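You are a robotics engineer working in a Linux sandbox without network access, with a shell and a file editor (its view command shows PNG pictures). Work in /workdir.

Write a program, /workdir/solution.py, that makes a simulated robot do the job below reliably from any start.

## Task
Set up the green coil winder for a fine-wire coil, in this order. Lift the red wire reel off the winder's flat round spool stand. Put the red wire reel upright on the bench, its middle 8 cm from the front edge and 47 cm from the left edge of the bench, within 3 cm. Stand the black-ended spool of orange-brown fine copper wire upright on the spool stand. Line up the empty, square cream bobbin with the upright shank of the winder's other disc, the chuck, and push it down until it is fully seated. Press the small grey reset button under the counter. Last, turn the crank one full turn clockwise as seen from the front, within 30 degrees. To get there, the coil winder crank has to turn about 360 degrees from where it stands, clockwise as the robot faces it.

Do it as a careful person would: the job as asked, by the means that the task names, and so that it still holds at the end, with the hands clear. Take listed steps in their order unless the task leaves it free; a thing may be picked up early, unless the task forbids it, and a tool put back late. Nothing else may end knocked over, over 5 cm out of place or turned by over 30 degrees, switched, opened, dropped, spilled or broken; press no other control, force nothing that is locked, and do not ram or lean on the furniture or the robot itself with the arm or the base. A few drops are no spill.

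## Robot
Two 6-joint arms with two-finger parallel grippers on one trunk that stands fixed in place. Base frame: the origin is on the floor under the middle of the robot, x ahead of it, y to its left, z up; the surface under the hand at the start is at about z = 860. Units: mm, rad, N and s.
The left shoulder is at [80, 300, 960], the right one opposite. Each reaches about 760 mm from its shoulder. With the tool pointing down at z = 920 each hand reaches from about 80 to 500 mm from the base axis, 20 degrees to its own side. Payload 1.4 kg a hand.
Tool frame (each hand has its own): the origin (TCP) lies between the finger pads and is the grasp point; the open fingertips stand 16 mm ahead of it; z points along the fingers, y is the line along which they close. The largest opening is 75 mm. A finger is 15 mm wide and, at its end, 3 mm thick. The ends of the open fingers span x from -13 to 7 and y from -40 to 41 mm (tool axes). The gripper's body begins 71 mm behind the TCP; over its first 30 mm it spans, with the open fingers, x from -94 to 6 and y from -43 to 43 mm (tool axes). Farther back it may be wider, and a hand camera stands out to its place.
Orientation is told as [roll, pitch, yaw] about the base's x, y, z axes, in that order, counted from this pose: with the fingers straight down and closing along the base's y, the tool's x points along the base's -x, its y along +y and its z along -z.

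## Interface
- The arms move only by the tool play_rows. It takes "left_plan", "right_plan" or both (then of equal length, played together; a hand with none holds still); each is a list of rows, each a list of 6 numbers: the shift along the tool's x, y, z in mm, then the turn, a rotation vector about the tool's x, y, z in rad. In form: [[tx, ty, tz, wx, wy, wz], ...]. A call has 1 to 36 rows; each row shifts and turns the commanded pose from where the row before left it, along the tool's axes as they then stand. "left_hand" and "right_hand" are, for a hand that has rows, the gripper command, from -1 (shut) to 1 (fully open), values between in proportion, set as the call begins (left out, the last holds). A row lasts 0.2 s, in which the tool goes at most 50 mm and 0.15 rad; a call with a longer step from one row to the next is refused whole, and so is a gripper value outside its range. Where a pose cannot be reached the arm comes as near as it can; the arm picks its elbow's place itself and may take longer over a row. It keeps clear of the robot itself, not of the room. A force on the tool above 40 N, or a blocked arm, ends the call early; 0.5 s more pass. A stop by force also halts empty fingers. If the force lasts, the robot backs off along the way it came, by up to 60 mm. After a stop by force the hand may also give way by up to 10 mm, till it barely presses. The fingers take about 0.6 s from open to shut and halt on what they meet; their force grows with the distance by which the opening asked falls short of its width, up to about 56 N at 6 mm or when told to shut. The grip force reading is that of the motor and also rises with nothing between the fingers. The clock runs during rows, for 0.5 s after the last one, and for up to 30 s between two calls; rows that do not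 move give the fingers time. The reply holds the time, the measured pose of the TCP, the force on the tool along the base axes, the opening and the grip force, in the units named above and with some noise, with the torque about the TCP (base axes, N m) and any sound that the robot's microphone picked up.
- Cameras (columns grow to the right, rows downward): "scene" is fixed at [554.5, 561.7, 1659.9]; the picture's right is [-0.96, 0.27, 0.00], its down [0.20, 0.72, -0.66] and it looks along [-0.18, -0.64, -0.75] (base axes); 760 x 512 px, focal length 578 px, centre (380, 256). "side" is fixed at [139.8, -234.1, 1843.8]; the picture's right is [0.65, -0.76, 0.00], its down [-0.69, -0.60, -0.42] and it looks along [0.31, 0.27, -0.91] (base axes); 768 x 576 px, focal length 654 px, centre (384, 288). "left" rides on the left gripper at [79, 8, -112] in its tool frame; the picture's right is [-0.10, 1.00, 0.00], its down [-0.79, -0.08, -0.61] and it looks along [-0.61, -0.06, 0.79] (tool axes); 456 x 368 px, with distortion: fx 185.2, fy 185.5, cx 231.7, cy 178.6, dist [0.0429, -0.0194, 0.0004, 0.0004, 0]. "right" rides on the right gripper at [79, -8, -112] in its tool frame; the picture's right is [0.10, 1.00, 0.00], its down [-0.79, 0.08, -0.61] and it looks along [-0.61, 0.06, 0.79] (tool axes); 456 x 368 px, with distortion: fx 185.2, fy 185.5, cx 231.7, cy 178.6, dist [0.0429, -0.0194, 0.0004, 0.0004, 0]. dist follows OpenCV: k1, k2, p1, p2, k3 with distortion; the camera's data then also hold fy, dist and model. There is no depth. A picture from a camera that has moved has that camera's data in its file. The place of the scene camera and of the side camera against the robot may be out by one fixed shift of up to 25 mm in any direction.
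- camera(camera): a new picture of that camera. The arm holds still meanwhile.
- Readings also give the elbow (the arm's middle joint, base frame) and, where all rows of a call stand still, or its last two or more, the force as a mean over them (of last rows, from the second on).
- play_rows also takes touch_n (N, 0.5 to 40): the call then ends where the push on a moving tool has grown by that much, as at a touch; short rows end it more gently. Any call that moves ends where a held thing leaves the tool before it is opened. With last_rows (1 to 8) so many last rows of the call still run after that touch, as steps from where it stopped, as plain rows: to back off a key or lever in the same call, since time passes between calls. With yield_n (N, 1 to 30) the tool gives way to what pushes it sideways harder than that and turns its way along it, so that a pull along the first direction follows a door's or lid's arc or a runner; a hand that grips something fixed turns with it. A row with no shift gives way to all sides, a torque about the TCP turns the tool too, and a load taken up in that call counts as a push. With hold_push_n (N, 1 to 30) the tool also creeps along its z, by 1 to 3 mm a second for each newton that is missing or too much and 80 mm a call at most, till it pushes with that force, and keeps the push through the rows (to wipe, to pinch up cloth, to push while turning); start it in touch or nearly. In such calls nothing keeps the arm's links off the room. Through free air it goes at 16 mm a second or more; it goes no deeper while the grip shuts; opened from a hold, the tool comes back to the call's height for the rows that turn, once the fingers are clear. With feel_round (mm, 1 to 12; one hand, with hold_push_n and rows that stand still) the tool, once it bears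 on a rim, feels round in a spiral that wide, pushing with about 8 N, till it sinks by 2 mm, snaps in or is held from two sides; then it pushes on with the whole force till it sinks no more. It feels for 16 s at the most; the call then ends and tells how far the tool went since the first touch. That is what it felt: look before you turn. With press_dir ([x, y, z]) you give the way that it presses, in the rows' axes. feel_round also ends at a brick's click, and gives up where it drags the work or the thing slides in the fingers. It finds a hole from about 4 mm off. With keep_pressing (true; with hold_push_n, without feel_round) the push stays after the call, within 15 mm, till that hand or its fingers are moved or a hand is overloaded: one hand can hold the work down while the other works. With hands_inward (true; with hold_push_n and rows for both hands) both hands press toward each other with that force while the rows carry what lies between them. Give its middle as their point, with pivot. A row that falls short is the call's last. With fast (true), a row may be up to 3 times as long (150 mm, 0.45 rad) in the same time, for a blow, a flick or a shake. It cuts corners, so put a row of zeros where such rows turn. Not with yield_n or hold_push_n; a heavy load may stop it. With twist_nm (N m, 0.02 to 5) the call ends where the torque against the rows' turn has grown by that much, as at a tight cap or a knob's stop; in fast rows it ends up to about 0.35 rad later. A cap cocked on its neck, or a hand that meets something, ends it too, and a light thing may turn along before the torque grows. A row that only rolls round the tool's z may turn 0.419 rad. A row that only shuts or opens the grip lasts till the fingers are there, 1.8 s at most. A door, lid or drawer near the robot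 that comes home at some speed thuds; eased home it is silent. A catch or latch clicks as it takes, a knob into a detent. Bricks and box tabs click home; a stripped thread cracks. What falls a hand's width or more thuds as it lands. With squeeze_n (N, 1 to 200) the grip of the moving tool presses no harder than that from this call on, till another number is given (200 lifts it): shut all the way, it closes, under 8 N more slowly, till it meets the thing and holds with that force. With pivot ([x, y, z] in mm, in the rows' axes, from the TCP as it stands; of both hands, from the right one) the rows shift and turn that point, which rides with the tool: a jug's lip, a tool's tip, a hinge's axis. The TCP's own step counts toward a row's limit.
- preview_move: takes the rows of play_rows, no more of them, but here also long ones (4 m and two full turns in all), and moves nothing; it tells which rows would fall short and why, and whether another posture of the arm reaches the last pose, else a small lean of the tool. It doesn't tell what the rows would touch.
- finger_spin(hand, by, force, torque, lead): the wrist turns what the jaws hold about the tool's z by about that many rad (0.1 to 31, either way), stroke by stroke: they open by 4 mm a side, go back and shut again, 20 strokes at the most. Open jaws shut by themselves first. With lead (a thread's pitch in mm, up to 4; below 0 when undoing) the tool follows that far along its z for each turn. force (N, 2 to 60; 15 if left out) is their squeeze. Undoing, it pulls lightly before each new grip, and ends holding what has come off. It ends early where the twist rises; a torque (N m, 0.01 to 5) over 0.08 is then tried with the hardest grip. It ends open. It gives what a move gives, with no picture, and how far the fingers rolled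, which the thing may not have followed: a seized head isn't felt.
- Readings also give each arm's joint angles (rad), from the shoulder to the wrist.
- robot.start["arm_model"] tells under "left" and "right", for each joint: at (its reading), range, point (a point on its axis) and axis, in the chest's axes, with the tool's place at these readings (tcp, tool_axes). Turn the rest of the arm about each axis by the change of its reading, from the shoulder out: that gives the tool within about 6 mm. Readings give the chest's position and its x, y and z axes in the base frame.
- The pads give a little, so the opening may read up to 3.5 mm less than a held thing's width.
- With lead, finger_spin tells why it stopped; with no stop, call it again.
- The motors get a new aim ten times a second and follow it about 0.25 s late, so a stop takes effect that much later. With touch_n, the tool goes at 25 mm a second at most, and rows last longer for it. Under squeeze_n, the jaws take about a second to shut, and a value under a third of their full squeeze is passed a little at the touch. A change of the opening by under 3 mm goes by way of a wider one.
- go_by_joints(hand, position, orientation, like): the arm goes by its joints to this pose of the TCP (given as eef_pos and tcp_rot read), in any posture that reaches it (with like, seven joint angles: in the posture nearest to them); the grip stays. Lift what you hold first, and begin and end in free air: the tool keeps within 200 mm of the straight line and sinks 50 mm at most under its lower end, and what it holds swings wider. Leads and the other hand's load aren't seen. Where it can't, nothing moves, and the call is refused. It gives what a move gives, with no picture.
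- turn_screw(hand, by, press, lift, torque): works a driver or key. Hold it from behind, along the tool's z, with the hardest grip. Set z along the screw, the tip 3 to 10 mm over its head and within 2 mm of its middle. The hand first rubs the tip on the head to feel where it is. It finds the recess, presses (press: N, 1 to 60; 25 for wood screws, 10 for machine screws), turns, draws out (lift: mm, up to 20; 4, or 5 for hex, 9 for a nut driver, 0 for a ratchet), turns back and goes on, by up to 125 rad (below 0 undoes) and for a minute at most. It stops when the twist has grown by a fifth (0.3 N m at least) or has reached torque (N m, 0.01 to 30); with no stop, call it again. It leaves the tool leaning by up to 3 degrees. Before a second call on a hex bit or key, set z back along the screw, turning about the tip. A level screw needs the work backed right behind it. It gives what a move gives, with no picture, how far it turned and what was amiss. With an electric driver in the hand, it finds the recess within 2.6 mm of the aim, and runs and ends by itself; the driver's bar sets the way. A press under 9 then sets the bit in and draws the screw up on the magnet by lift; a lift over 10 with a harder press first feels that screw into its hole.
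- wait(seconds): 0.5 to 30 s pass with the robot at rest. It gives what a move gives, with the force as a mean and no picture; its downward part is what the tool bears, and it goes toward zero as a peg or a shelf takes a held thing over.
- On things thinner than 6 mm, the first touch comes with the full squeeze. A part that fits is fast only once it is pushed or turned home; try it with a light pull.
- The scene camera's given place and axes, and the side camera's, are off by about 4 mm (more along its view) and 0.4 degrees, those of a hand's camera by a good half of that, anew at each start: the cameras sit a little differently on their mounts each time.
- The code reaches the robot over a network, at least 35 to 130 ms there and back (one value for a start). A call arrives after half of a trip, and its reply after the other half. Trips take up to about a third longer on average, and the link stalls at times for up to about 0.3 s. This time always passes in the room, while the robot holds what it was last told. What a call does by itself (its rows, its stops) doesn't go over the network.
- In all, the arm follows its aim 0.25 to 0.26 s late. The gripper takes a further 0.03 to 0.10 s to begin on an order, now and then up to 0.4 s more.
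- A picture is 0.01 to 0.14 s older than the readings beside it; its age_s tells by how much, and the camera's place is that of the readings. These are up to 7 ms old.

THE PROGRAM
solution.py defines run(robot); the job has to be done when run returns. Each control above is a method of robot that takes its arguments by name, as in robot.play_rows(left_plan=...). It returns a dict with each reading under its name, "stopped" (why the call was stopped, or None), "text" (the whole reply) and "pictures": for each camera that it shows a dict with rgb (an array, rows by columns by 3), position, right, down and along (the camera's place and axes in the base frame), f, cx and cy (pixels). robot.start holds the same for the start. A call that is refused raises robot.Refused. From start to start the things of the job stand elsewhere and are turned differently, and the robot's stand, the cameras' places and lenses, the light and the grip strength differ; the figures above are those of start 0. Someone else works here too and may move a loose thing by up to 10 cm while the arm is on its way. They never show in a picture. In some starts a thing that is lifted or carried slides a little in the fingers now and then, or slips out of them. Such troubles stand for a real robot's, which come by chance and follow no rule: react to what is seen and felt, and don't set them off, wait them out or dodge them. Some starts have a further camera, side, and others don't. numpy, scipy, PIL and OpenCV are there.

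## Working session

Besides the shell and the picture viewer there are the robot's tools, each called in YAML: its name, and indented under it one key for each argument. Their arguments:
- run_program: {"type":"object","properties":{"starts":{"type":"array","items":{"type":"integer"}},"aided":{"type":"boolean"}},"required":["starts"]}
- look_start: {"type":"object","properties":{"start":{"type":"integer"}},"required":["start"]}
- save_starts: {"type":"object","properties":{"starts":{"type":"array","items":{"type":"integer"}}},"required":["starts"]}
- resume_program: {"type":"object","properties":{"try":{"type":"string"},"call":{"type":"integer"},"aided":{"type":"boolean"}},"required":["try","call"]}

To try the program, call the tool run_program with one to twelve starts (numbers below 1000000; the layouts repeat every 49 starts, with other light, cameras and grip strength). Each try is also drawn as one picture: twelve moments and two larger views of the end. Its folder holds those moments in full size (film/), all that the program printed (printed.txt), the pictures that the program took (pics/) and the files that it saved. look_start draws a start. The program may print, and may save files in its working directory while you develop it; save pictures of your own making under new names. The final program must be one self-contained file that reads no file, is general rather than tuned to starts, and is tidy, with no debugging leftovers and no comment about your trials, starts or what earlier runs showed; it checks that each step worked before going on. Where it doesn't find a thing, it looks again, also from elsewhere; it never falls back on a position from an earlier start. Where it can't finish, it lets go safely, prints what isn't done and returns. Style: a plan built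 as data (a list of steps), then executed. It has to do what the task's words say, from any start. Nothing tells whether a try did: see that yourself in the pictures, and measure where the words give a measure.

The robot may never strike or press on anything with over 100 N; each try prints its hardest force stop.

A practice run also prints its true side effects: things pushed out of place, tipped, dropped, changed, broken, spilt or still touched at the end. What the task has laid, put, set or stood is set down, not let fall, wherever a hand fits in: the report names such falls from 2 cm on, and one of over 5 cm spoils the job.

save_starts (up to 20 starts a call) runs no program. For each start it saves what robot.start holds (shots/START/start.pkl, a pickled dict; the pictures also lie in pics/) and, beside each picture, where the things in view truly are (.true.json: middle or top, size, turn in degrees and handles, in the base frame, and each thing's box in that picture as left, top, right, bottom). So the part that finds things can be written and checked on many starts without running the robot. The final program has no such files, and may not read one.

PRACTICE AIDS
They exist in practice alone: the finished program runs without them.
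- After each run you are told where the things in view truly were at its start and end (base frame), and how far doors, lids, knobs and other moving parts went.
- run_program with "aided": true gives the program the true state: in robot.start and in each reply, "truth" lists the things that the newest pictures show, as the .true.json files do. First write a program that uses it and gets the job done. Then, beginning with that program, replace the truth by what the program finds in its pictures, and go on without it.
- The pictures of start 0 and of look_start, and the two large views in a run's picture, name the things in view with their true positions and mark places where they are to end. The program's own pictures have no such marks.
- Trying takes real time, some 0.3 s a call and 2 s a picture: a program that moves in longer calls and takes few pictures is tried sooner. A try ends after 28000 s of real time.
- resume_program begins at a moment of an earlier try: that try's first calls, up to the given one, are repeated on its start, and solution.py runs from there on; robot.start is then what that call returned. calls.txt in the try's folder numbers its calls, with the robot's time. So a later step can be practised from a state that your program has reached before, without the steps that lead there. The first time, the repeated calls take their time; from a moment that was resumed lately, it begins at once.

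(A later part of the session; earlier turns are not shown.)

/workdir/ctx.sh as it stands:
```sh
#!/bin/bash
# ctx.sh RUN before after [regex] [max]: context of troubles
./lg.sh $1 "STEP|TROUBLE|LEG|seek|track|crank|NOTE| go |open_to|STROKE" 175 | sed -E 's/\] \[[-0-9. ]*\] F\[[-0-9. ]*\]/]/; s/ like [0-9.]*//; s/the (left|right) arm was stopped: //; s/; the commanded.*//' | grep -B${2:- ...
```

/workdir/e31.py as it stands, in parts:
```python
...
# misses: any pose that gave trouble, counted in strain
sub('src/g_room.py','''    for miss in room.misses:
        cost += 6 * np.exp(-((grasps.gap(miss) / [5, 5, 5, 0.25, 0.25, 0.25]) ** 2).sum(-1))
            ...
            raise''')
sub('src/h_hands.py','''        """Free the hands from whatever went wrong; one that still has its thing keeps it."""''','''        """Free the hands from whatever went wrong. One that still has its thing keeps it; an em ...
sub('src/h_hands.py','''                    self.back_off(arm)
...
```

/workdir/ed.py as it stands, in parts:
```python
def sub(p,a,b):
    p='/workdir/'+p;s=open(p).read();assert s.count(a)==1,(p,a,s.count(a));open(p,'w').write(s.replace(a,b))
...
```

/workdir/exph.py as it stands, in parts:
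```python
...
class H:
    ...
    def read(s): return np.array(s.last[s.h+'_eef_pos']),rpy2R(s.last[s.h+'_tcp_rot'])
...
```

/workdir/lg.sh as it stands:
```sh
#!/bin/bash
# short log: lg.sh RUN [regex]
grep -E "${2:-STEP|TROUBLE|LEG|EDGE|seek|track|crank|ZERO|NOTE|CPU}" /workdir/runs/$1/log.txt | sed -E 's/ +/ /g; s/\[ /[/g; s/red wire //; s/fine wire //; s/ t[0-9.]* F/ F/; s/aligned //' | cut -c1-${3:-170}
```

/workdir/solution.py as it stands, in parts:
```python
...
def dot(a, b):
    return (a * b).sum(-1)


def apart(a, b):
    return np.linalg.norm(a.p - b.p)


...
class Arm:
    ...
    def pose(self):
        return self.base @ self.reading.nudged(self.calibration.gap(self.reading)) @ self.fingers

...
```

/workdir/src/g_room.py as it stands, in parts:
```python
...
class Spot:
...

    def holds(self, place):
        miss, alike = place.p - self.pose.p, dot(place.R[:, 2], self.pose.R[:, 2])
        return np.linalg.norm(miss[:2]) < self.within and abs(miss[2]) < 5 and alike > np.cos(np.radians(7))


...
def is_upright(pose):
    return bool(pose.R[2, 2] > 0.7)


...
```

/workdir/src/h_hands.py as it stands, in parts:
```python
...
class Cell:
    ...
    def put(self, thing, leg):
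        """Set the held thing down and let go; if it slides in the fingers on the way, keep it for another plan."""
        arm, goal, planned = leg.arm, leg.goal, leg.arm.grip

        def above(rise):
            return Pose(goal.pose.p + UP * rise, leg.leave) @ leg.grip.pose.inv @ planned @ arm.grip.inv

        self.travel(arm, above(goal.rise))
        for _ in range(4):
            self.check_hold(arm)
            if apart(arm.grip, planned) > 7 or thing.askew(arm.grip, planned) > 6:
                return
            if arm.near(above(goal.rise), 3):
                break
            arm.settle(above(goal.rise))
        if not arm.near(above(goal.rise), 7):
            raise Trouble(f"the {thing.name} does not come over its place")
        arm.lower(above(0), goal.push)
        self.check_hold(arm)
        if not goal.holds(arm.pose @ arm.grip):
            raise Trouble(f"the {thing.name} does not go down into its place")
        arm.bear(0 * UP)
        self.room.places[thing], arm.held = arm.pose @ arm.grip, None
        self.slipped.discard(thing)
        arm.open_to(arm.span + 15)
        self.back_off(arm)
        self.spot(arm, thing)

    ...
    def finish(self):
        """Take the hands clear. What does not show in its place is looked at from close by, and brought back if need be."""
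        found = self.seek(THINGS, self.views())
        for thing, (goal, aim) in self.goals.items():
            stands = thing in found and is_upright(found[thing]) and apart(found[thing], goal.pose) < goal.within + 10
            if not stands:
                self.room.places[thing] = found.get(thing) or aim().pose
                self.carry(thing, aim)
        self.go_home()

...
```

run_program:
  starts: [193,194,195,196,197,198,199,200,201,202,203,204]
  aided: true

```text
start 193: the program ran to its end; ended at 285 s after 147 calls; force stops 0; side effects: none; picture: runs/032_start193/film.png
truly, at the start (base frame, mm): insulated wire reel middle [628.0, -102.0, 1001.0], turned -81.0 degrees; fine copper wire spool middle [435.0, 165.0, 885.0], turned -59.0 degrees; winder spool stand top [610.0, -105.0, 984.0], turned -90.0 degrees; coil bobbin middle [704.0, 160.0, 882.0], turned -37.0 degrees; winder chuck top [590.0, 30.0, 987.0], turned -90.0 degrees; coil winder reset button middle [507.0, 35.0, 898.0], slid to -0.0 (shut 0.0, open 3.0); coil winder crank middle [475.0, -90.0, 899.0], turned to -0.0 degrees (shut 0.0, open 360.0); new field coil middle [536.0, -420.0, 876.0], turned -90.0 degrees; winding bench left drawer middle [584.0, -250.0, 743.0], slid to 0.0 (shut 0.0, open 386.0); varnish tin middle [696.0, -420.0, 890.0], turned -90.0 degrees; varnish brush middle [636.0, -530.0, 867.0], turned -170.0 degrees; coil winder spindle middle [590.0, 30.0, 986.0], turned to 0.0 degrees (shut 0.0, open 360.0)
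truly, at the end (base frame, mm): insulated wire reel middle [458.0, -219.0, 877.0], turned -119.0 degrees; fine copper wire spool middle [606.0, -104.0, 1009.0], turned -74.0 degrees; winder spool stand top [610.0, -105.0, 984.0], turned -90.0 degrees; coil bobbin middle [592.0, 29.0, 1009.0], turned 29.0 degrees; winder chuck top [590.0, 30.0, 987.0], turned -60.0 degrees; coil winder reset button middle [507.0, 35.0, 898.0], slid to -0.0 (shut 0.0, open 3.0); coil winder crank middle [475.0, -88.0, 899.0], turned to 363.7 degrees (shut 0.0, open 360.0); new field coil middle [536.0, -420.0, 876.0], turned -90.0 degrees; winding bench left drawer middle [584.0, -250.0, 743.0], slid to 0.0 (shut 0.0, open 386.0)
truly, parts that move: coil winder reset button slides from 0 (shut) to 3 (open) mm: -0 at the start, -0 to 3 on the way, -0 at the end; coil winder crank turns from 0 (shut) to 360 (open) degrees: -0 at the start, -0.1 to 363.7 on the way, 363.7 at the end; winding bench left drawer slides from 0 (shut) to 386 (open) mm: 0 at the start, 0 to 0 on the way, 0 at the end; coil winder spindle turns from 0 (shut) to 360 (open) degrees: 0 at the start, -0.6 to 2909.7 on the way, 2909.7 at the end
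The winder is set up.

start 194: the program ran to its end; ended at 290 s after 147 calls; force stops 0; side effects: none; picture: runs/032_start194/film.png
truly, at the start (base frame, mm): insulated wire reel middle [607.0, -65.0, 1001.0], turned 16.0 degrees; fine copper wire spool middle [445.0, 257.0, 885.0], turned -160.0 degrees; winder spool stand top [610.0, -55.0, 984.0], turned -90.0 degrees; coil bobbin middle [704.0, 209.0, 882.0], turned 10.0 degrees; winder chuck top [590.0, 80.0, 987.0], turned -90.0 degrees; coil winder reset button middle [507.0, 85.0, 898.0], slid to -0.0 (shut 0.0, open 3.0); coil winder crank middle [475.0, -40.0, 899.0], turned to -0.0 degrees (shut 0.0, open 360.0); new field coil middle [523.0, -370.0, 876.0], turned -90.0 degrees; winding bench left drawer middle [584.0, -200.0, 743.0], slid to 0.0 (shut 0.0, open 386.0); varnish brush middle [623.0, -480.0, 867.0], turned -170.0 degrees; varnish tin middle [683.0, -370.0, 890.0], turned -90.0 degrees; coil winder spindle middle [590.0, 80.0, 986.0], turned to 0.0 degrees (shut 0.0, open 360.0)
truly, at the end (base frame, mm): insulated wire reel middle [459.0, -168.0, 877.0], turned 9.0 degrees; fine copper wire spool middle [614.0, -56.0, 1009.0], turned 170.0 degrees; winder spool stand top [610.0, -55.0, 984.0], turned -90.0 degrees; coil bobbin middle [592.0, 80.0, 1009.0], turned 38.0 degrees; winder chuck top [590.0, 80.0, 987.0], turned -50.0 degrees; coil winder reset button middle [507.0, 85.0, 898.0], slid to -0.0 (shut 0.0, open 3.0); coil winder crank middle [475.0, -37.0, 899.0], turned to 365.0 degrees (shut 0.0, open 360.0); new field coil middle [523.0, -370.0, 876.0], turned -90.0 degrees; varnish brush middle [623.0, -480.0, 867.0], turned -170.0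 degrees; coil winder spindle middle [590.0, 80.0, 986.0], turned to 2920.4 degrees (shut 0.0, open 360.0); varnish tin middle [683.0, -370.0, 890.0], turned -90.0 degrees
truly, parts that move: coil winder reset button slides from 0 (shut) to 3 (open) mm: -0 at the start, -0 to 3 on the way, -0 at the end; coil winder crank turns from 0 (shut) to 360 (open) degrees: -0 at the start, -0 to 365 on the way, 365 at the end; winding bench left drawer slides from 0 (shut) to 386 (open) mm: 0 at the start, 0 to 0 on the way, 0 at the end; coil winder spindle turns from 0 (shut) to 360 (open) degrees: 0 at the start, 0 to 2920.4 on the way, 2920.4 at the end
The winder is set up.

start 195: the program ran to its end; ended at 282 s after 139 calls; force stops 0; side effects: none; picture: runs/032_start195/film.png
truly, at the start (base frame, mm): insulated wire reel middle [598.0, -56.0, 1001.0], turned 44.0 degrees; fine copper wire spool middle [426.0, 230.0, 885.0], turned -154.0 degrees; winder spool stand top [610.0, -55.0, 984.0], turned -90.0 degrees; coil bobbin middle [593.0, 238.0, 882.0], turned -3.0 degrees; winder chuck top [590.0, 80.0, 987.0], turned -90.0 degrees; coil winder reset button middle [507.0, 85.0, 898.0], slid to -0.0 (shut 0.0, open 3.0); coil winder crank middle [475.0, -40.0, 899.0], turned to -0.0 degrees (shut 0.0, open 360.0); new field coil middle [490.0, -331.0, 876.0], turned -90.0 degrees; varnish brush middle [590.0, -441.0, 867.0], turned -170.0 degrees; varnish tin middle [650.0, -331.0, 890.0], turned -90.0 degrees; winding bench left drawer middle [584.0, -200.0, 743.0], slid to 0.0 (shut 0.0, open 386.0); coil winder spindle middle [590.0, 80.0, 986.0], turned to 0.0 degrees (shut 0.0, open 360.0)
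truly, at the end (base frame, mm): insulated wire reel middle [462.0, -169.0, 877.0], turned 44.0 degrees; fine copper wire spool middle [610.0, -54.0, 1009.0], turned -176.0 degrees; winder spool stand top [610.0, -55.0, 984.0], turned -90.0 degrees; coil bobbin middle [591.0, 79.0, 1009.0], turned 7.0 degrees; winder chuck top [590.0, 80.0, 987.0], turned -85.0 degrees; coil winder reset button middle [507.0, 85.0, 898.0], slid to -0.0 (shut 0.0, open 3.0); coil winder crank middle [475.0, -40.0, 899.0], turned to 360.6 degrees (shut 0.0, open 360.0); new field coil middle [490.0, -331.0, 876.0], turned -90.0 degrees; varnish brush middle [590.0, -441.0, 867.0], turned -170.0 degrees; varnish tin middle [650.0, -331.0, 890.0], turned -90.0 degrees; coil winder spindle middle [590.0, 80.0, 986.0], turned to 2884.8 degrees (shut 0.0, open 360.0)
truly, parts that move: coil winder reset button slides from 0 (shut) to 3 (open) mm: -0 at the start, -0 to 3 on the way, -0 at the end; coil winder crank turns from 0 (shut) to 360 (open) degrees: -0 at the start, -0.2 to 360.6 on the way, 360.6 at the end; winding bench left drawer slides from 0 (shut) to 386 (open) mm: 0 at the start, 0 to 0 on the way, 0 at the end; coil winder spindle turns from 0 (shut) to 360 (open) degrees: 0 at the start, -1.9 to 2884.8 on the way, 2884.8 at the end
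The winder is set up.

start 196: the program ran to its end; ended at 283 s after 135 calls; force stops 0; side effects: none; picture: runs/032_start196/film.png
truly, at the start (base frame, mm): insulated wire reel middle [579.0, -107.0, 1001.0], turned 52.0 degrees; fine copper wire spool middle [438.0, 88.0, 885.0], turned 95.0 degrees; winder spool stand top [610.0, -105.0, 984.0], turned -90.0 degrees; coil bobbin middle [586.0, 211.0, 882.0], turned -95.0 degrees; winder chuck top [590.0, 30.0, 987.0], turned -90.0 degrees; coil winder reset button middle [507.0, 35.0, 898.0], slid to -0.0 (shut 0.0, open 3.0); coil winder crank middle [475.0, -90.0, 899.0], turned to -0.0 degrees (shut 0.0, open 360.0); new field coil middle [532.0, -420.0, 876.0], turned -90.0 degrees; winding bench left drawer middle [584.0, -250.0, 743.0], slid to 0.0 (shut 0.0, open 386.0); varnish tin middle [692.0, -420.0, 890.0], turned -90.0 degrees; varnish brush middle [632.0, -530.0, 867.0], turned -170.0 degrees; coil winder spindle middle [590.0, 30.0, 986.0], turned to 0.0 degrees (shut 0.0, open 360.0)
truly, at the end (base frame, mm): insulated wire reel middle [455.0, -218.0, 877.0], turned 67.0 degrees; fine copper wire spool middle [608.0, -104.0, 1009.0], turned 80.0 degrees; winder spool stand top [610.0, -105.0, 984.0], turned -90.0 degrees; coil bobbin middle [592.0, 29.0, 1009.0], turned -51.0 degrees; winder chuck top [590.0, 30.0, 987.0], turned -51.0 degrees; coil winder reset button middle [507.0, 35.0, 898.0], slid to -0.0 (shut 0.0, open 3.0); coil winder crank middle [475.0, -87.0, 899.0], turned to 364.8 degrees (shut 0.0, open 360.0); new field coil middle [532.0, -420.0, 876.0], turned -90.0 degrees; varnish brush middle [632.0, -530.0, 867.0], turned -170.0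 degrees; winding bench left drawer middle [584.0, -250.0, 743.0], slid to 0.0 (shut 0.0, open 386.0); coil winder spindle middle [590.0, 30.0, 986.0], turned to 2918.6 degrees (shut 0.0, open 360.0); varnish tin middle [692.0, -420.0, 890.0], turned -90.0 degrees
truly, parts that move: coil winder reset button slides from 0 (shut) to 3 (open) mm: -0 at the start, -0 to 3 on the way, -0 at the end; coil winder crank turns from 0 (shut) to 360 (open) degrees: -0 at the start, -0.3 to 364.8 on the way, 364.8 at the end; winding bench left drawer slides from 0 (shut) to 386 (open) mm: 0 at the start, 0 to 0 on the way, 0 at the end; coil winder spindle turns from 0 (shut) to 360 (open) degrees: 0 at the start, -2.2 to 2918.6 on the way, 2918.6 at the end
The winder is set up.

start 197: the program ran to its end; ended at 571 s after 213 calls; force stops 0; side effects: none; picture: runs/032_start197/film.png
truly, at the start (base frame, mm): insulated wire reel middle [602.0, -47.0, 1001.0], turned -108.0 degrees; fine copper wire spool middle [438.0, 62.0, 885.0], turned 153.0 degrees; winder spool stand top [610.0, -55.0, 984.0], turned -90.0 degrees; coil bobbin middle [652.0, 213.0, 882.0], turned 87.0 degrees; winder chuck top [590.0, 80.0, 987.0], turned -90.0 degrees; coil winder reset button middle [507.0, 85.0, 898.0], slid to -0.0 (shut 0.0, open 3.0); coil winder crank middle [475.0, -40.0, 899.0], turned to -0.0 degrees (shut 0.0, open 360.0); new field coil middle [457.0, -370.0, 876.0], turned -90.0 degrees; varnish tin middle [617.0, -370.0, 890.0], turned -90.0 degrees; varnish brush middle [557.0, -480.0, 867.0], turned -170.0 degrees; winding bench left drawer middle [584.0, -200.0, 743.0], slid to 0.0 (shut 0.0, open 386.0); coil winder spindle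 middle [590.0, 80.0, 986.0], turned to 0.0 degrees (shut 0.0, open 360.0)
truly, at the end (base frame, mm): insulated wire reel middle [460.0, -166.0, 877.0], turned -107.0 degrees; fine copper wire spool middle [607.0, -56.0, 1009.0], turned 146.0 degrees; winder spool stand top [610.0, -55.0, 984.0], turned -90.0 degrees; coil bobbin middle [592.0, 80.0, 1009.0], turned 133.0 degrees; winder chuck top [590.0, 80.0, 987.0], turned -47.0 degrees; coil winder reset button middle [507.0, 85.0, 898.0], slid to -0.0 (shut 0.0, open 3.0); coil winder crank middle [475.0, -37.0, 900.0], turned to 365.4 degrees (shut 0.0, open 360.0); new field coil middle [457.0, -370.0, 876.0], turned -90.0 degrees; varnish brush middle [557.0, -480.0, 867.0], turned -170.0 degrees; varnish tin middle [617.0, -370.0, 890.0], turned -90.0 degrees; coil winder spindle middle [590.0, 80.0, 986.0], turned to 2923.1 degrees (shut 0.0, open 360.0)
truly, parts that move: coil winder reset button slides from 0 (shut) to 3 (open) mm: -0 at the start, -0 to 3 on the way, -0 at the end; coil winder crank turns from 0 (shut) to 360 (open) degrees: -0 at the start, -0 to 365.4 on the way, 365.4 at the end; winding bench left drawer slides from 0 (shut) to 386 (open) mm: 0 at the start, 0 to 0 on the way, 0 at the end; coil winder spindle turns from 0 (shut) to 360 (open) degrees: 0 at the start, 0 to 2923.1 on the way, 2923.1 at the end
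Trouble: the bobbin does not go down into its place.
The winder is set up.

start 198: the program ran to its end; ended at 281 s after 148 calls; force stops 0; side effects: none; picture: runs/032_start198/film.png
truly, at the start (base frame, mm): insulated wire reel middle [594.0, -61.0, 1001.0], turned -90.0 degrees; fine copper wire spool middle [432.0, 162.0, 885.0], turned 62.0 degrees; winder spool stand top [610.0, -55.0, 984.0], turned -90.0 degrees; coil bobbin middle [607.0, 250.0, 882.0], turned 72.0 degrees; winder chuck top [590.0, 80.0, 987.0], turned -90.0 degrees; coil winder reset button middle [507.0, 85.0, 898.0], slid to -0.0 (shut 0.0, open 3.0); coil winder crank middle [475.0, -40.0, 899.0], turned to -0.0 degrees (shut 0.0, open 360.0); new field coil middle [455.0, -370.0, 876.0], turned -90.0 degrees; varnish brush middle [555.0, -480.0, 867.0], turned -170.0 degrees; coil winder spindle middle [590.0, 80.0, 986.0], turned to 0.0 degrees (shut 0.0, open 360.0); varnish tin middle [615.0, -370.0, 890.0], turned -90.0 degrees; winding bench left drawer middle [584.0, -200.0, 743.0], slid to 0.0 (shut 0.0, open 386.0)
truly, at the end (base frame, mm): insulated wire reel middle [460.0, -168.0, 877.0], turned -82.0 degrees; fine copper wire spool middle [607.0, -55.0, 1009.0], turned 55.0 degrees; winder spool stand top [610.0, -55.0, 984.0], turned -90.0 degrees; coil bobbin middle [592.0, 79.0, 1009.0], turned 106.0 degrees; winder chuck top [590.0, 80.0, 987.0], turned -73.0 degrees; coil winder reset button middle [507.0, 85.0, 898.0], slid to -0.0 (shut 0.0, open 3.0); coil winder crank middle [475.0, -39.0, 899.0], turned to 362.1 degrees (shut 0.0, open 360.0); new field coil middle [455.0, -370.0, 876.0], turned -90.0 degrees; varnish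 brush middle [555.0, -480.0, 867.0], turned -170.0 degrees; varnish tin middle [615.0, -370.0, 890.0], turned -90.0 degrees; coil winder spindle middle [590.0, 80.0, 986.0], turned to 2896.9 degrees (shut 0.0, open 360.0); winding bench left drawer middle [584.0, -200.0, 743.0], slid to 0.0 (shut 0.0, open 386.0)
truly, parts that move: coil winder reset button slides from 0 (shut) to 3 (open) mm: -0 at the start, -0 to 3 on the way, -0 at the end; coil winder crank turns from 0 (shut) to 360 (open) degrees: -0 at the start, -0.4 to 362.1 on the way, 362.1 at the end; coil winder spindle turns from 0 (shut) to 360 (open) degrees: 0 at the start, -2.9 to 2896.9 on the way, 2896.9 at the end; winding bench left drawer slides from 0 (shut) to 386 (open) mm: 0 at the start, 0 to 0 on the way, 0 at the end
The winder is set up.

start 199: the program ran to its end; ended at 319 s after 167 calls; force stops 0; side effects: none; picture: runs/032_start199/film.png
truly, at the start (base frame, mm): insulated wire reel middle [715.0, 296.0, 1001.0], turned -60.0 degrees; winding bench top [860.0, -350.0, 860.0], turned -90.0 degrees; fine copper wire spool middle [598.0, 501.0, 885.0], turned 108.0 degrees; winder spool stand top [760.0, 295.0, 984.0], turned -90.0 degrees; coil bobbin middle [682.0, 560.0, 882.0], turned 2.0 degrees; winder chuck top [740.0, 430.0, 987.0], turned -90.0 degrees; coil winder reset button middle [657.0, 435.0, 898.0], slid to -0.0 (shut 0.0, open 3.0); coil winder crank middle [625.0, 310.0, 899.0], turned to -0.0 degrees (shut 0.0, open 360.0); varnish brush middle [686.0, -130.0, 867.0], turned -170.0 degrees; new field coil middle [586.0, -20.0, 876.0], turned -90.0 degrees; coil winder spindle middle [740.0, 430.0, 986.0], turned to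 0.0 degrees (shut 0.0, open 360.0); winding bench left drawer middle [734.0, 150.0, 743.0], slid to 0.0 (shut 0.0, open 386.0); varnish tin middle [746.0, -20.0, 890.0], turned -90.0 degrees
truly, at the end (base frame, mm): insulated wire reel middle [605.0, 180.0, 877.0], turned -46.0 degrees; fine copper wire spool middle [760.0, 294.0, 1009.0], turned 115.0 degrees; winder spool stand top [760.0, 295.0, 984.0], turned -90.0 degrees; coil bobbin middle [742.0, 430.0, 1009.0], turned -5.0 degrees; winder chuck top [740.0, 430.0, 987.0], turned -94.0 degrees; coil winder reset button middle [657.0, 435.0, 898.0], slid to -0.0 (shut 0.0, open 3.0); coil winder crank middle [625.0, 310.0, 899.0], turned to 359.5 degrees (shut 0.0, open 360.0)
truly, parts that move: coil winder reset button slides from 0 (shut) to 3 (open) mm: -0 at the start, -0 to 3 on the way, -0 at the end; coil winder crank turns from 0 (shut) to 360 (open) degrees: -0 at the start, -0.4 to 359.5 on the way, 359.5 at the end; coil winder spindle turns from 0 (shut) to 360 (open) degrees: 0 at the start, -3.4 to 2876.3 on the way, 2876.3 at the end; winding bench left drawer slides from 0 (shut) to 386 (open) mm: 0 at the start, 0 to 0 on the way, 0 at the end
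The winder is set up.

start 200: the program ran to its end; ended at 312 s after 157 calls; force stops 0; side effects: none; picture: runs/032_start200/film.png
truly, at the start (base frame, mm): insulated wire reel middle [607.0, -44.0, 1001.0], turned -76.0 degrees; fine copper wire spool middle [446.0, 185.0, 885.0], turned -71.0 degrees; winder spool stand top [610.0, -55.0, 984.0], turned -90.0 degrees; coil bobbin middle [543.0, 281.0, 882.0], turned 91.0 degrees; winder chuck top [590.0, 80.0, 987.0], turned -90.0 degrees; coil winder reset button middle [507.0, 85.0, 898.0], slid to -0.0 (shut 0.0, open 3.0); coil winder crank middle [475.0, -40.0, 899.0], turned to -0.0 degrees (shut 0.0, open 360.0); new field coil middle [521.0, -370.0, 876.0], turned -90.0 degrees; winding bench left drawer middle [584.0, -200.0, 743.0], slid to 0.0 (shut 0.0, open 386.0); varnish brush middle [621.0, -480.0, 867.0], turned -170.0 degrees; varnish tin middle [681.0, -370.0, 890.0], turned -90.0 degrees; coil winder spindle middle [590.0, 80.0, 986.0], turned to 0.0 degrees (shut 0.0, open 360.0)
truly, at the end (base frame, mm): insulated wire reel middle [459.0, -168.0, 877.0], turned -84.0 degrees; fine copper wire spool middle [611.0, -53.0, 1009.0], turned -86.0 degrees; winder spool stand top [610.0, -55.0, 984.0], turned -90.0 degrees; coil bobbin middle [592.0, 80.0, 1009.0], turned 113.0 degrees; winder chuck top [590.0, 80.0, 987.0], turned -67.0 degrees; coil winder reset button middle [507.0, 85.0, 898.0], slid to -0.0 (shut 0.0, open 3.0); coil winder crank middle [475.0, -38.0, 899.0], turned to 362.8 degrees (shut 0.0, open 360.0); new field coil middle [521.0, -370.0, 876.0], turned -90.0 degrees; coil winder spindle middle [590.0, 80.0, 986.0], turned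 to 2902.5 degrees (shut 0.0, open 360.0); varnish brush middle [621.0, -480.0, 867.0], turned -170.0 degrees; varnish tin middle [681.0, -370.0, 890.0], turned -90.0 degrees
truly, parts that move: coil winder reset button slides from 0 (shut) to 3 (open) mm: -0 at the start, -0 to 3 on the way, -0 at the end; coil winder crank turns from 0 (shut) to 360 (open) degrees: -0 at the start, -0 to 362.8 on the way, 362.8 at the end; winding bench left drawer slides from 0 (shut) to 386 (open) mm: 0 at the start, 0 to 0 on the way, 0 at the end; coil winder spindle turns from 0 (shut) to 360 (open) degrees: 0 at the start, -0.4 to 2902.5 on the way, 2902.5 at the end
Trouble: the red wire reel does not go down into its place.
The winder is set up.

start 201: the program ran to its end; ended at 326 s after 161 calls; force stops 0; side effects: none; picture: runs/032_start201/film.png
truly, at the start (base frame, mm): insulated wire reel middle [613.0, -11.0, 1001.0], turned -76.0 degrees; fine copper wire spool middle [455.0, 145.0, 885.0], turned -89.0 degrees; winder spool stand top [610.0, -5.0, 984.0], turned -90.0 degrees; coil bobbin middle [517.0, 298.0, 882.0], turned 158.0 degrees; winder chuck top [590.0, 130.0, 987.0], turned -90.0 degrees; coil winder reset button middle [507.0, 135.0, 898.0], slid to -0.0 (shut 0.0, open 3.0); coil winder crank middle [475.0, 10.0, 899.0], turned to -0.0 degrees (shut 0.0, open 360.0); new field coil middle [442.0, -320.0, 876.0], turned -90.0 degrees; varnish brush middle [542.0, -430.0, 867.0], turned -170.0 degrees; coil winder spindle middle [590.0, 130.0, 986.0], turned to 0.0 degrees (shut 0.0, open 360.0); varnish tin middle [602.0, -320.0, 890.0], turned -90.0 degrees; winding bench left drawer middle [584.0, -150.0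, 743.0], slid to 0.0 (shut 0.0, open 386.0)
truly, at the end (base frame, mm): insulated wire reel middle [454.0, -118.0, 877.0], turned -98.0 degrees; fine copper wire spool middle [608.0, -5.0, 1009.0], turned -92.0 degrees; winder spool stand top [610.0, -5.0, 984.0], turned -90.0 degrees; coil bobbin middle [590.0, 131.0, 1009.0], turned 157.0 degrees; winder chuck top [590.0, 130.0, 987.0], turned -113.0 degrees; coil winder reset button middle [507.0, 135.0, 898.0], slid to -0.0 (shut 0.0, open 3.0); coil winder crank middle [475.0, 8.0, 899.0], turned to 357.1 degrees (shut 0.0, open 360.0); new field coil middle [442.0, -320.0, 876.0], turned -90.0 degrees; varnish brush middle [542.0, -430.0, 867.0], turned -170.0 degrees; coil winder spindle middle [590.0, 130.0, 986.0], turned to 2857.0 degrees (shut 0.0, open 360.0); varnish tin middle [602.0, -320.0, 890.0], turned -90.0 degrees
truly, parts that move: coil winder reset button slides from 0 (shut) to 3 (open) mm: -0 at the start, -0 to 2.6 on the way, -0 at the end; coil winder crank turns from 0 (shut) to 360 (open) degrees: -0 at the start, -1 to 357.1 on the way, 357.1 at the end; coil winder spindle turns from 0 (shut) to 360 (open) degrees: 0 at the start, -8.1 to 2857 on the way, 2857 at the end; winding bench left drawer slides from 0 (shut) to 386 (open) mm: 0 at the start, 0 to 0 on the way, 0 at the end
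The winder is set up.

start 202: the program ran to its end; ended at 289 s after 142 calls; force stops 0; side effects: none; picture: runs/032_start202/film.png
truly, at the start (base frame, mm): insulated wire reel middle [615.0, -73.0, 1001.0], turned -27.0 degrees; fine copper wire spool middle [430.0, 92.0, 885.0], turned 97.0 degrees; winder spool stand top [610.0, -55.0, 984.0], turned -90.0 degrees; coil bobbin middle [639.0, 233.0, 882.0], turned 178.0 degrees; winder chuck top [590.0, 80.0, 987.0], turned -90.0 degrees; coil winder reset button middle [507.0, 85.0, 898.0], slid to -0.0 (shut 0.0, open 3.0); coil winder crank middle [475.0, -40.0, 899.0], turned to -0.0 degrees (shut 0.0, open 360.0); new field coil middle [454.0, -370.0, 876.0], turned -90.0 degrees; varnish brush middle [554.0, -480.0, 867.0], turned -170.0 degrees; coil winder spindle middle [590.0, 80.0, 986.0], turned to 0.0 degrees (shut 0.0, open 360.0); varnish tin middle [614.0, -370.0, 890.0], turned -90.0 degrees; winding bench left drawer middle [584.0, -200.0, 743.0], slid to 0.0 (shut 0.0, open 386.0)
truly, at the end (base frame, mm): insulated wire reel middle [460.0, -167.0, 877.0], turned -27.0 degrees; fine copper wire spool middle [611.0, -56.0, 1009.0], turned 82.0 degrees; winder spool stand top [610.0, -55.0, 984.0], turned -90.0 degrees; coil bobbin middle [591.0, 82.0, 1009.0], turned -177.0 degrees; winder chuck top [590.0, 80.0, 987.0], turned -88.0 degrees; coil winder reset button middle [507.0, 85.0, 898.0], slid to -0.0 (shut 0.0, open 3.0); coil winder crank middle [475.0, -40.0, 899.0], turned to 360.3 degrees (shut 0.0, open 360.0); new field coil middle [454.0, -370.0, 876.0], turned -90.0 degrees; varnish brush middle [554.0, -480.0, 867.0], turned -170.0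 degrees; varnish tin middle [614.0, -370.0, 890.0], turned -90.0 degrees; coil winder spindle middle [590.0, 80.0, 986.0], turned to 2882.3 degrees (shut 0.0, open 360.0)
truly, parts that move: coil winder reset button slides from 0 (shut) to 3 (open) mm: -0 at the start, -0 to 3 on the way, -0 at the end; coil winder crank turns from 0 (shut) to 360 (open) degrees: -0 at the start, -0.2 to 360.3 on the way, 360.3 at the end; coil winder spindle turns from 0 (shut) to 360 (open) degrees: 0 at the start, -1.4 to 2882.3 on the way, 2882.3 at the end; winding bench left drawer slides from 0 (shut) to 386 (open) mm: 0 at the start, 0 to 0 on the way, 0 at the end
The winder is set up.

start 203: the program ran to its end; ended at 343 s after 176 calls; force stops 0; side effects: none; picture: runs/032_start203/film.png
truly, at the start (base frame, mm): insulated wire reel middle [599.0, -64.0, 1001.0], turned -72.0 degrees; fine copper wire spool middle [446.0, 55.0, 885.0], turned -61.0 degrees; winder spool stand top [610.0, -55.0, 984.0], turned -90.0 degrees; coil bobbin middle [508.0, 236.0, 882.0], turned 32.0 degrees; winder chuck top [590.0, 80.0, 987.0], turned -90.0 degrees; coil winder reset button middle [507.0, 85.0, 898.0], slid to -0.0 (shut 0.0, open 3.0); coil winder crank middle [475.0, -40.0, 899.0], turned to -0.0 degrees (shut 0.0, open 360.0); new field coil middle [442.0, -370.0, 876.0], turned -90.0 degrees; varnish brush middle [542.0, -480.0, 867.0], turned -170.0 degrees; varnish tin middle [602.0, -370.0, 890.0], turned -90.0 degrees; coil winder spindle middle [590.0, 80.0, 986.0], turned to 0.0 degrees (shut 0.0, open 360.0); winding bench left drawer middle [584.0, -200.0, 743.0], slid to 0.0 (shut 0.0, open 386.0)
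truly, at the end (base frame, mm): insulated wire reel middle [457.0, -167.0, 877.0], turned -73.0 degrees; fine copper wire spool middle [609.0, -55.0, 1009.0], turned -69.0 degrees; winder spool stand top [610.0, -55.0, 984.0], turned -90.0 degrees; coil bobbin middle [592.0, 80.0, 1009.0], turned 11.0 degrees; winder chuck top [590.0, 80.0, 987.0], turned -80.0 degrees; coil winder reset button middle [507.0, 85.0, 898.0], slid to -0.0 (shut 0.0, open 3.0); coil winder crank middle [475.0, -39.0, 899.0], turned to 361.3 degrees (shut 0.0, open 360.0); new field coil middle [442.0, -370.0, 876.0], turned -90.0 degrees; varnish brush middle [542.0, -480.0, 867.0], turned -170.0 degrees; varnish tin middle [602.0, -370.0, 890.0], turned -90.0 degrees; coil winder spindle middle [590.0, 80.0, 986.0], turned to 2890.3 degrees (shut 0.0, open 360.0)
truly, parts that move: coil winder reset button slides from 0 (shut) to 3 (open) mm: -0 at the start, -0 to 3 on the way, -0 at the end; coil winder crank turns from 0 (shut) to 360 (open) degrees: -0 at the start, -0.2 to 361.3 on the way, 361.3 at the end; coil winder spindle turns from 0 (shut) to 360 (open) degrees: 0 at the start, -1.2 to 2890.3 on the way, 2890.3 at the end; winding bench left drawer slides from 0 (shut) to 386 (open) mm: 0 at the start, 0 to 0 on the way, 0 at the end
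The winder is set up.

start 204: the program ran to its end; ended at 301 s after 143 calls; force stops 0; side effects: none; picture: runs/032_start204/film.png
truly, at the start (base frame, mm): insulated wire reel middle [561.0, -10.0, 1001.0], turned 42.0 degrees; fine copper wire spool middle [447.0, 227.0, 885.0], turned -2.0 degrees; winder spool stand top [610.0, -5.0, 984.0], turned -90.0 degrees; coil bobbin middle [645.0, 313.0, 882.0], turned 9.0 degrees; winder chuck top [590.0, 130.0, 987.0], turned -90.0 degrees; coil winder reset button middle [507.0, 135.0, 898.0], slid to -0.0 (shut 0.0, open 3.0); coil winder crank middle [475.0, 10.0, 899.0], turned to -0.0 degrees (shut 0.0, open 360.0); new field coil middle [443.0, -320.0, 876.0], turned -90.0 degrees; varnish brush middle [543.0, -430.0, 867.0], turned -170.0 degrees; varnish tin middle [603.0, -320.0, 890.0], turned -90.0 degrees; winding bench left drawer middle [584.0, -150.0, 743.0], slid to 0.0 (shut 0.0, open 386.0); coil winder spindle middle [590.0, 130.0, 986.0], turned to 0.0 degrees (shut 0.0, open 360.0)
truly, at the end (base frame, mm): insulated wire reel middle [463.0, -118.0, 877.0], turned 71.0 degrees; fine copper wire spool middle [607.0, -6.0, 1009.0], turned -17.0 degrees; winder spool stand top [610.0, -5.0, 984.0], turned -90.0 degrees; coil bobbin middle [591.0, 129.0, 1009.0], turned 11.0 degrees; winder chuck top [590.0, 130.0, 987.0], turned -78.0 degrees; coil winder reset button middle [507.0, 135.0, 898.0], slid to -0.0 (shut 0.0, open 3.0); coil winder crank middle [475.0, 11.0, 899.0], turned to 361.5 degrees (shut 0.0, open 360.0); new field coil middle [443.0, -320.0, 876.0], turned -90.0 degrees; varnish brush middle [543.0, -430.0, 867.0], turned -170.0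 degrees; varnish tin middle [603.0, -320.0, 890.0], turned -90.0 degrees; coil winder spindle middle [590.0, 130.0, 986.0], turned to 2892.4 degrees (shut 0.0, open 360.0)
truly, parts that move: coil winder reset button slides from 0 (shut) to 3 (open) mm: -0 at the start, -0 to 3 on the way, -0 at the end; coil winder crank turns from 0 (shut) to 360 (open) degrees: -0 at the start, -0 to 361.6 on the way, 361.5 at the end; winding bench left drawer slides from 0 (shut) to 386 (open) mm: 0 at the start, 0 to 0 on the way, 0 at the end; coil winder spindle turns from 0 (shut) to 360 (open) degrees: 0 at the start, 0 to 2892.4 on the way, 2892.4 at the end
The winder is set up.
```

```bash
cd /workdir; ./lg.sh 032_start197 "STEP|TROUBLE|LEG|seek|CHUCK|CPU" 150 | sed -n 10,32p | sed -E 's/hand \[[^]]*\] //'; ./ctx.sh 032_start197 7 0 | cut -c1-150; echo; ./ctx.sh 032_start200 8 0| cut -c1-150; echo;  ./lg.sh 032_start201 "STEP|NOTE| go |open_to" 130 | grep -A10 "STEP press" | sed -E 's/\] \[[-0-9. ]*\] F/] F/'; ./lg.sh 032_start203 "LEG" 150| sed -E 's/hand \[[^]]*\] //'
```

```text
LEG spool right cost 0.7 grasp [-152.1 -16.8 34.3 22.5 55.4 0.2] leave [20. -135. 159. 15. 55. 0.] to [20. -135. 149.] y
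LEG spool right cost 0.9 grasp [-153.6 -17.8 69.8 22.4 55.4 0.1] leave [21.3 -134.9 159. 14.9 54.5 -0.3] to [20. -1
STEP seat the bobbin on the chuck
 CHUCK 0.4 TRUE -0.0
LEG bobbin left cost 1.2 grasp [65. 134.2 32.5 -8.5 55.4 -0.2] leave [-0. -0. 160. 0.4 55. 0. ] to [0. 0. 149.5] yaw 0
LEG bobbin left cost 0.6 grasp [61.8 139. 67. -7.9 55.4 -0. ] leave [-0.6 0.5 159.1 0.6 54. 0.1] to [0. 0. 149.5] yaw 
TROUBLE the bobbin does not go down into its place
LEG bobbin left cost 0.6 grasp [0.5 -2. 191.3 -9.4 53.7 0.6] leave [-157.4 -29.5 32.2 -21.2 54.5 0.1] to [-156.7 -30
 CHUCK 0.5 TRUE 0.0
LEG bobbin left cost 0.7 grasp [-159.1 -31. 34.6 -20.6 55.5 0. ] leave [-0. -0. 160. 0.5 55. 0. ] to [0. 0. 149.5] yaw
seek bobbin [-160.5 20.6 24.2] yaw 71.0 lean 0.3 TRUE mid [-161. 22. 22.] yaw 71.0 tilt 0
LEG bobbin left cost 0.7 grasp [-160.4 20.6 34.7 -19. 54.7 0.1] leave [-0. -0. 160. 0.5 55. 0. ] to [0. 0. 149.5] yaw 
LEG bobbin left cost 0.5 grasp [-164.5 21.2 68.4 -18.7 54.8 0.2] leave [-2.1 -0.1 161.6 0.6 54.6 -0. ] to [0. 0. 1
STEP press the reset button
STEP turn the crank one full turn clockwise
STEP take the hands clear and see that all still holds
seek reel [-131.8 -247. 18.7] yaw 8.0 lean 1.0 TRUE mid [-130. -246. 17.] yaw -107.0 tilt 0
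seek spool [18.9 -135.2 149.4] yaw 14.9 lean 0.4 TRUE mid [17. -136. 149.] yaw 146.0 tilt 0
seek bobbin [12.5 -8.1 146.9] yaw 47.4 lean 0.5 TRUE mid [2. 0. 149.] yaw 133.0 tilt 0
CPU 260.97099549899997
 track bobbin sup 0.73 n 133 [2.2 -2.2 190.3] yaw 0.6 lean 0.9 moved [2.4 0. -0. ] TRUE mid [1. -3. 190.] yaw 90.0 tilt 1
 l go 1 to [-1. 0.3 199.2 -0.3 54.5 0.2] miss [0.8 0.3 -2.4] w47.9 g58.0 
 l go 1 to [-1. 0.3 199.2 -0.3 54.5 0.2] miss [0.6 -1.5 -0.3] w47.9 g57.3 
 track bobbin sup 0.74 n 133 [-0.6 -1.1 188.6] yaw 0.5 lean 0.1 moved [-0.3 0. -0. ] TRUE mid [-1. -1. 188.] yaw 90.0 tilt 0
 l go 10 to [-0.7 0.3 159.2 -0.3 54.4 0.2] miss [0.6 0.5 1.3] w47.9 g58.0 
 l go 1 to [-0.7 0.3 159.2 -0.3 54.4 0.2] miss [1.1 -1.8 -1.9] w47.9 g57.6 
 track bobbin sup 0.62 n 106 [0.3 -1.3 150.2] yaw 0.6 lean 7.3 moved [-1.8 0.2 -0.1] TRUE mid [1. -2. 150.] yaw 89.0 tilt 1
TROUBLE the bobbin does not go down into its place

 track reel sup 0.74 n 116 [-136.8 -250.3 45.3] yaw 7.5 lean 1.7 moved [0.2 0.2 0.1] TRUE mid [-137. -248. 43.] yaw -84.0 tilt 1
 r go 2 to [-130.6 -250.6 55.1 7.5 63.4 0.4] miss [-3.3 -0.9 -4.3] w58.2 g53.6 
 r go 2 to [-130.6 -250.6 55.1 7.5 63.4 0.4] miss [-1.1 -2.2 -2.2] w58.2 g53.4 
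 r go 2 to [-130.6 -250.6 55.1 7.5 63.4 0.4] miss [-1.4 1.6 -1.3] w58.2 g54.0 
 track reel sup 0.74 n 116 [-133.4 -249.7 47.6] yaw 7.8 lean 0.5 moved [-0.3 0.4 -0.1] TRUE mid [-133. -249. 46.] yaw -83.0 tilt 0
 r go 8 to [-130.4 -251. 23.2 7.5 63.4 0.2] miss [0.6 0.8 2.1] w58.2 g53.7 
 r go 1 to [-130.4 -251. 23.2 7.5 63.4 0.2] miss [0.8 -0.7 1.4] w58.2 g53.4 
 track reel sup 0.52 n 76 [-128.8 -250.1 23.4] yaw 7.6 lean 0.3 moved [2.1 0.6 3.2] TRUE mid [-131. -249. 18.] yaw -84.0 tilt 1
TROUBLE the reel does not go down into its place

STEP press the reset button
 l open_to 0 F[3. -2. 1.2] w0.1 g1.5
 l go 11 to [-156. 5. 42. -0. 58. 0.] miss [-2.4 -1.7 -1.2] F[0. -0.2 0.9] w0.1 g1.6 
 l go 8 to [-116. 5. 42. -0. 58. 0.] miss [0.4 1. -0.8] F[-1.6 0.4 -0.8] w0.1 g1.9 
 l go 4 to [-100. 5. 42. -0. 58. 0.] miss [-2.6 1.1 -1. ] F[-4.8 1.3 0.8] w0.1 g1.5 
NOTE heard click
 l go 1 to [-100. 5. 42. -0. 58. 0.] miss [-0.9 1.8 -0.4] F[-6. 0.8 0.2] w0.1 g1.2 
 l go 1 to [-100. 5. 42. -0. 58. 0.] miss [-0.4 1.9 -0.5] F[-4.6 -0.7 1.6] w0.1 g1.5 
 l go 7 to [-156. 5. 42. -0. 58. 0.] miss [-0.4 1.2 0.3] F[3. -0.9 -1. ] w0.1 g0.9 
STEP turn the crank one full turn clockwise
 l open_to 42 F[2.5 -1.5 -0.6] w42.1 g0.0
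LEG reel right cost 1.3 grasp [8.8 -145.9 150.7 7.5 55.6 0.7] leave [-133.9 -248.1 27. 7.5 55. 0. ] to [-133.9 -248.1 17
LEG reel right cost 0.6 grasp [8.7 -144.2 185.8 22.4 55.1 1.2] leave [-135. -248.7 27.3 7.1 56.5 0.9] to [-133.9 -2
LEG spool right cost 0.8 grasp [-143.6 -25.4 34. 22.5 61.1 0. ] leave [20. -135. 159. 7.5 60. 0. ] to [20. -135. 149.] ya
LEG spool right cost 0.6 grasp [-144. -23.9 71. 22.5 61.2 0.3] leave [20.3 -135.7 159.8 14.8 62.6 -0.6] to [20. -1
LEG bobbin left cost 1.6 grasp [-81.2 159.2 32.5 33.1 55.4 0.3] leave [-0. 0. 160. -1.4 55. 0. ] to [0. 0. 149.5] yaw 
LEG bobbin left cost 0.2 grasp [-78.3 160.6 67.4 -57.3 34.7 21.1] leave [-161.6 150. 36.4 1. 34.7 -0. ] to [-158.9 1
LEG bobbin left cost 0.8 grasp [-159.9 149.7 36.7 0.3 53.7 -0.1] leave [-0. 0. 160. -1.4 55. 0. ] to [0. 0. 149.5] yaw
LEG bobbin left cost 0.7 grasp [-157.8 148.2 67. -0.1 53.9 -0.3] leave [-1.6 -0.1 160.1 -1.6 54.4 -0.1] to [0. 0.
```

```bash
cd /workdir && cat > e32.py <<'E'
from ed import *
sub('src/g_room.py','''    def holds(self, place):
        miss, alike = place.p - self.pose.p, dot(place.R[:, 2], self.pose.R[:, 2])
        return np.linalg.norm(miss[:2]) < self.within and abs(miss[2]) < 5 and alike > np.cos(np.radians(7))
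''','''    def holds(self, place, high=5, lean=7):
        """Whether a thing at this pose is in the spot, and so many mm and degrees at most from sitting flat."""
        miss, alike = place.p - self.pose.p, dot(place.R[:, 2], self.pose.R[:, 2])
        return np.linalg.norm(miss[:2]) < self.within and abs(miss[2]) < high and alike > np.cos(np.radians(lean))
''')
sub('src/h_hands.py','if not goal.holds(arm.pose @ arm.grip):','if not goal.holds(arm.pose @ arm.grip, high=8, lean=11):')
sub('src/h_hands.py','''            stands = thing in found and is_upright(found[thing]) and apart(found[thing], goal.pose) < goal.within + 10
            if not stands:
''','''            if not (thing in found and is_upright(found[thing]) and apart(found[thing], goal.pose) < 20):
''')
E
python e32.py; python build.py; awk 'length>120 {print FILENAME": "FNR": "length}' src/*.py; python -m pyflakes solution.py 2>&1 | head; python - <<'E'
import ast,re,collections
s=open('/workdir/solution.py').read();t=ast.parse(s)
names=collections.Counter(re.findall(r'[A-Za-z_]\w*',s))
defs=[n.name for n in ast.walk(t) if isinstance(n,(ast.FunctionDef,ast.ClassDef))]+[x.id for n in ast.walk(t) if isinstance(n,ast.Assign) for tg in n.targets for x in ast.walk(tg) if isinstance(x,ast.Name)]+[x.attr for n in ast.walk(t) if isinstance(n,ast.Assign) for tg in n.targets for x in ast.walk(tg) if isinstance(x,ast.Attribute)]
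print([d for d in set(defs) if names[d]<2 and not d.startswith('__')])
E
```

```text
1695 lines
src/c_vision.py: 66: 123
src/c_vision.py: 72: 122
src/c_vision.py: 143: 136
src/c_vision.py: 148: 121
src/d_finding.py: 20: 122
src/d_finding.py: 75: 121
src/d_finding.py: 81: 129
src/f_arm.py: 86: 124
src/f_arm.py: 91: 124
src/f_arm.py: 138: 122
src/g_room.py: 73: 126
src/g_room.py: 78: 128
src/g_room.py: 92: 124
src/g_room.py: 141: 121
src/g_room.py: 203: 121
src/h_hands.py: 119: 124
src/h_hands.py: 125: 129
src/h_hands.py: 203: 124
src/h_hands.py: 266: 125
src/h_hands.py: 327: 122
src/h_hands.py: 420: 124
python3.13: No module named pyflakes
['run']
```

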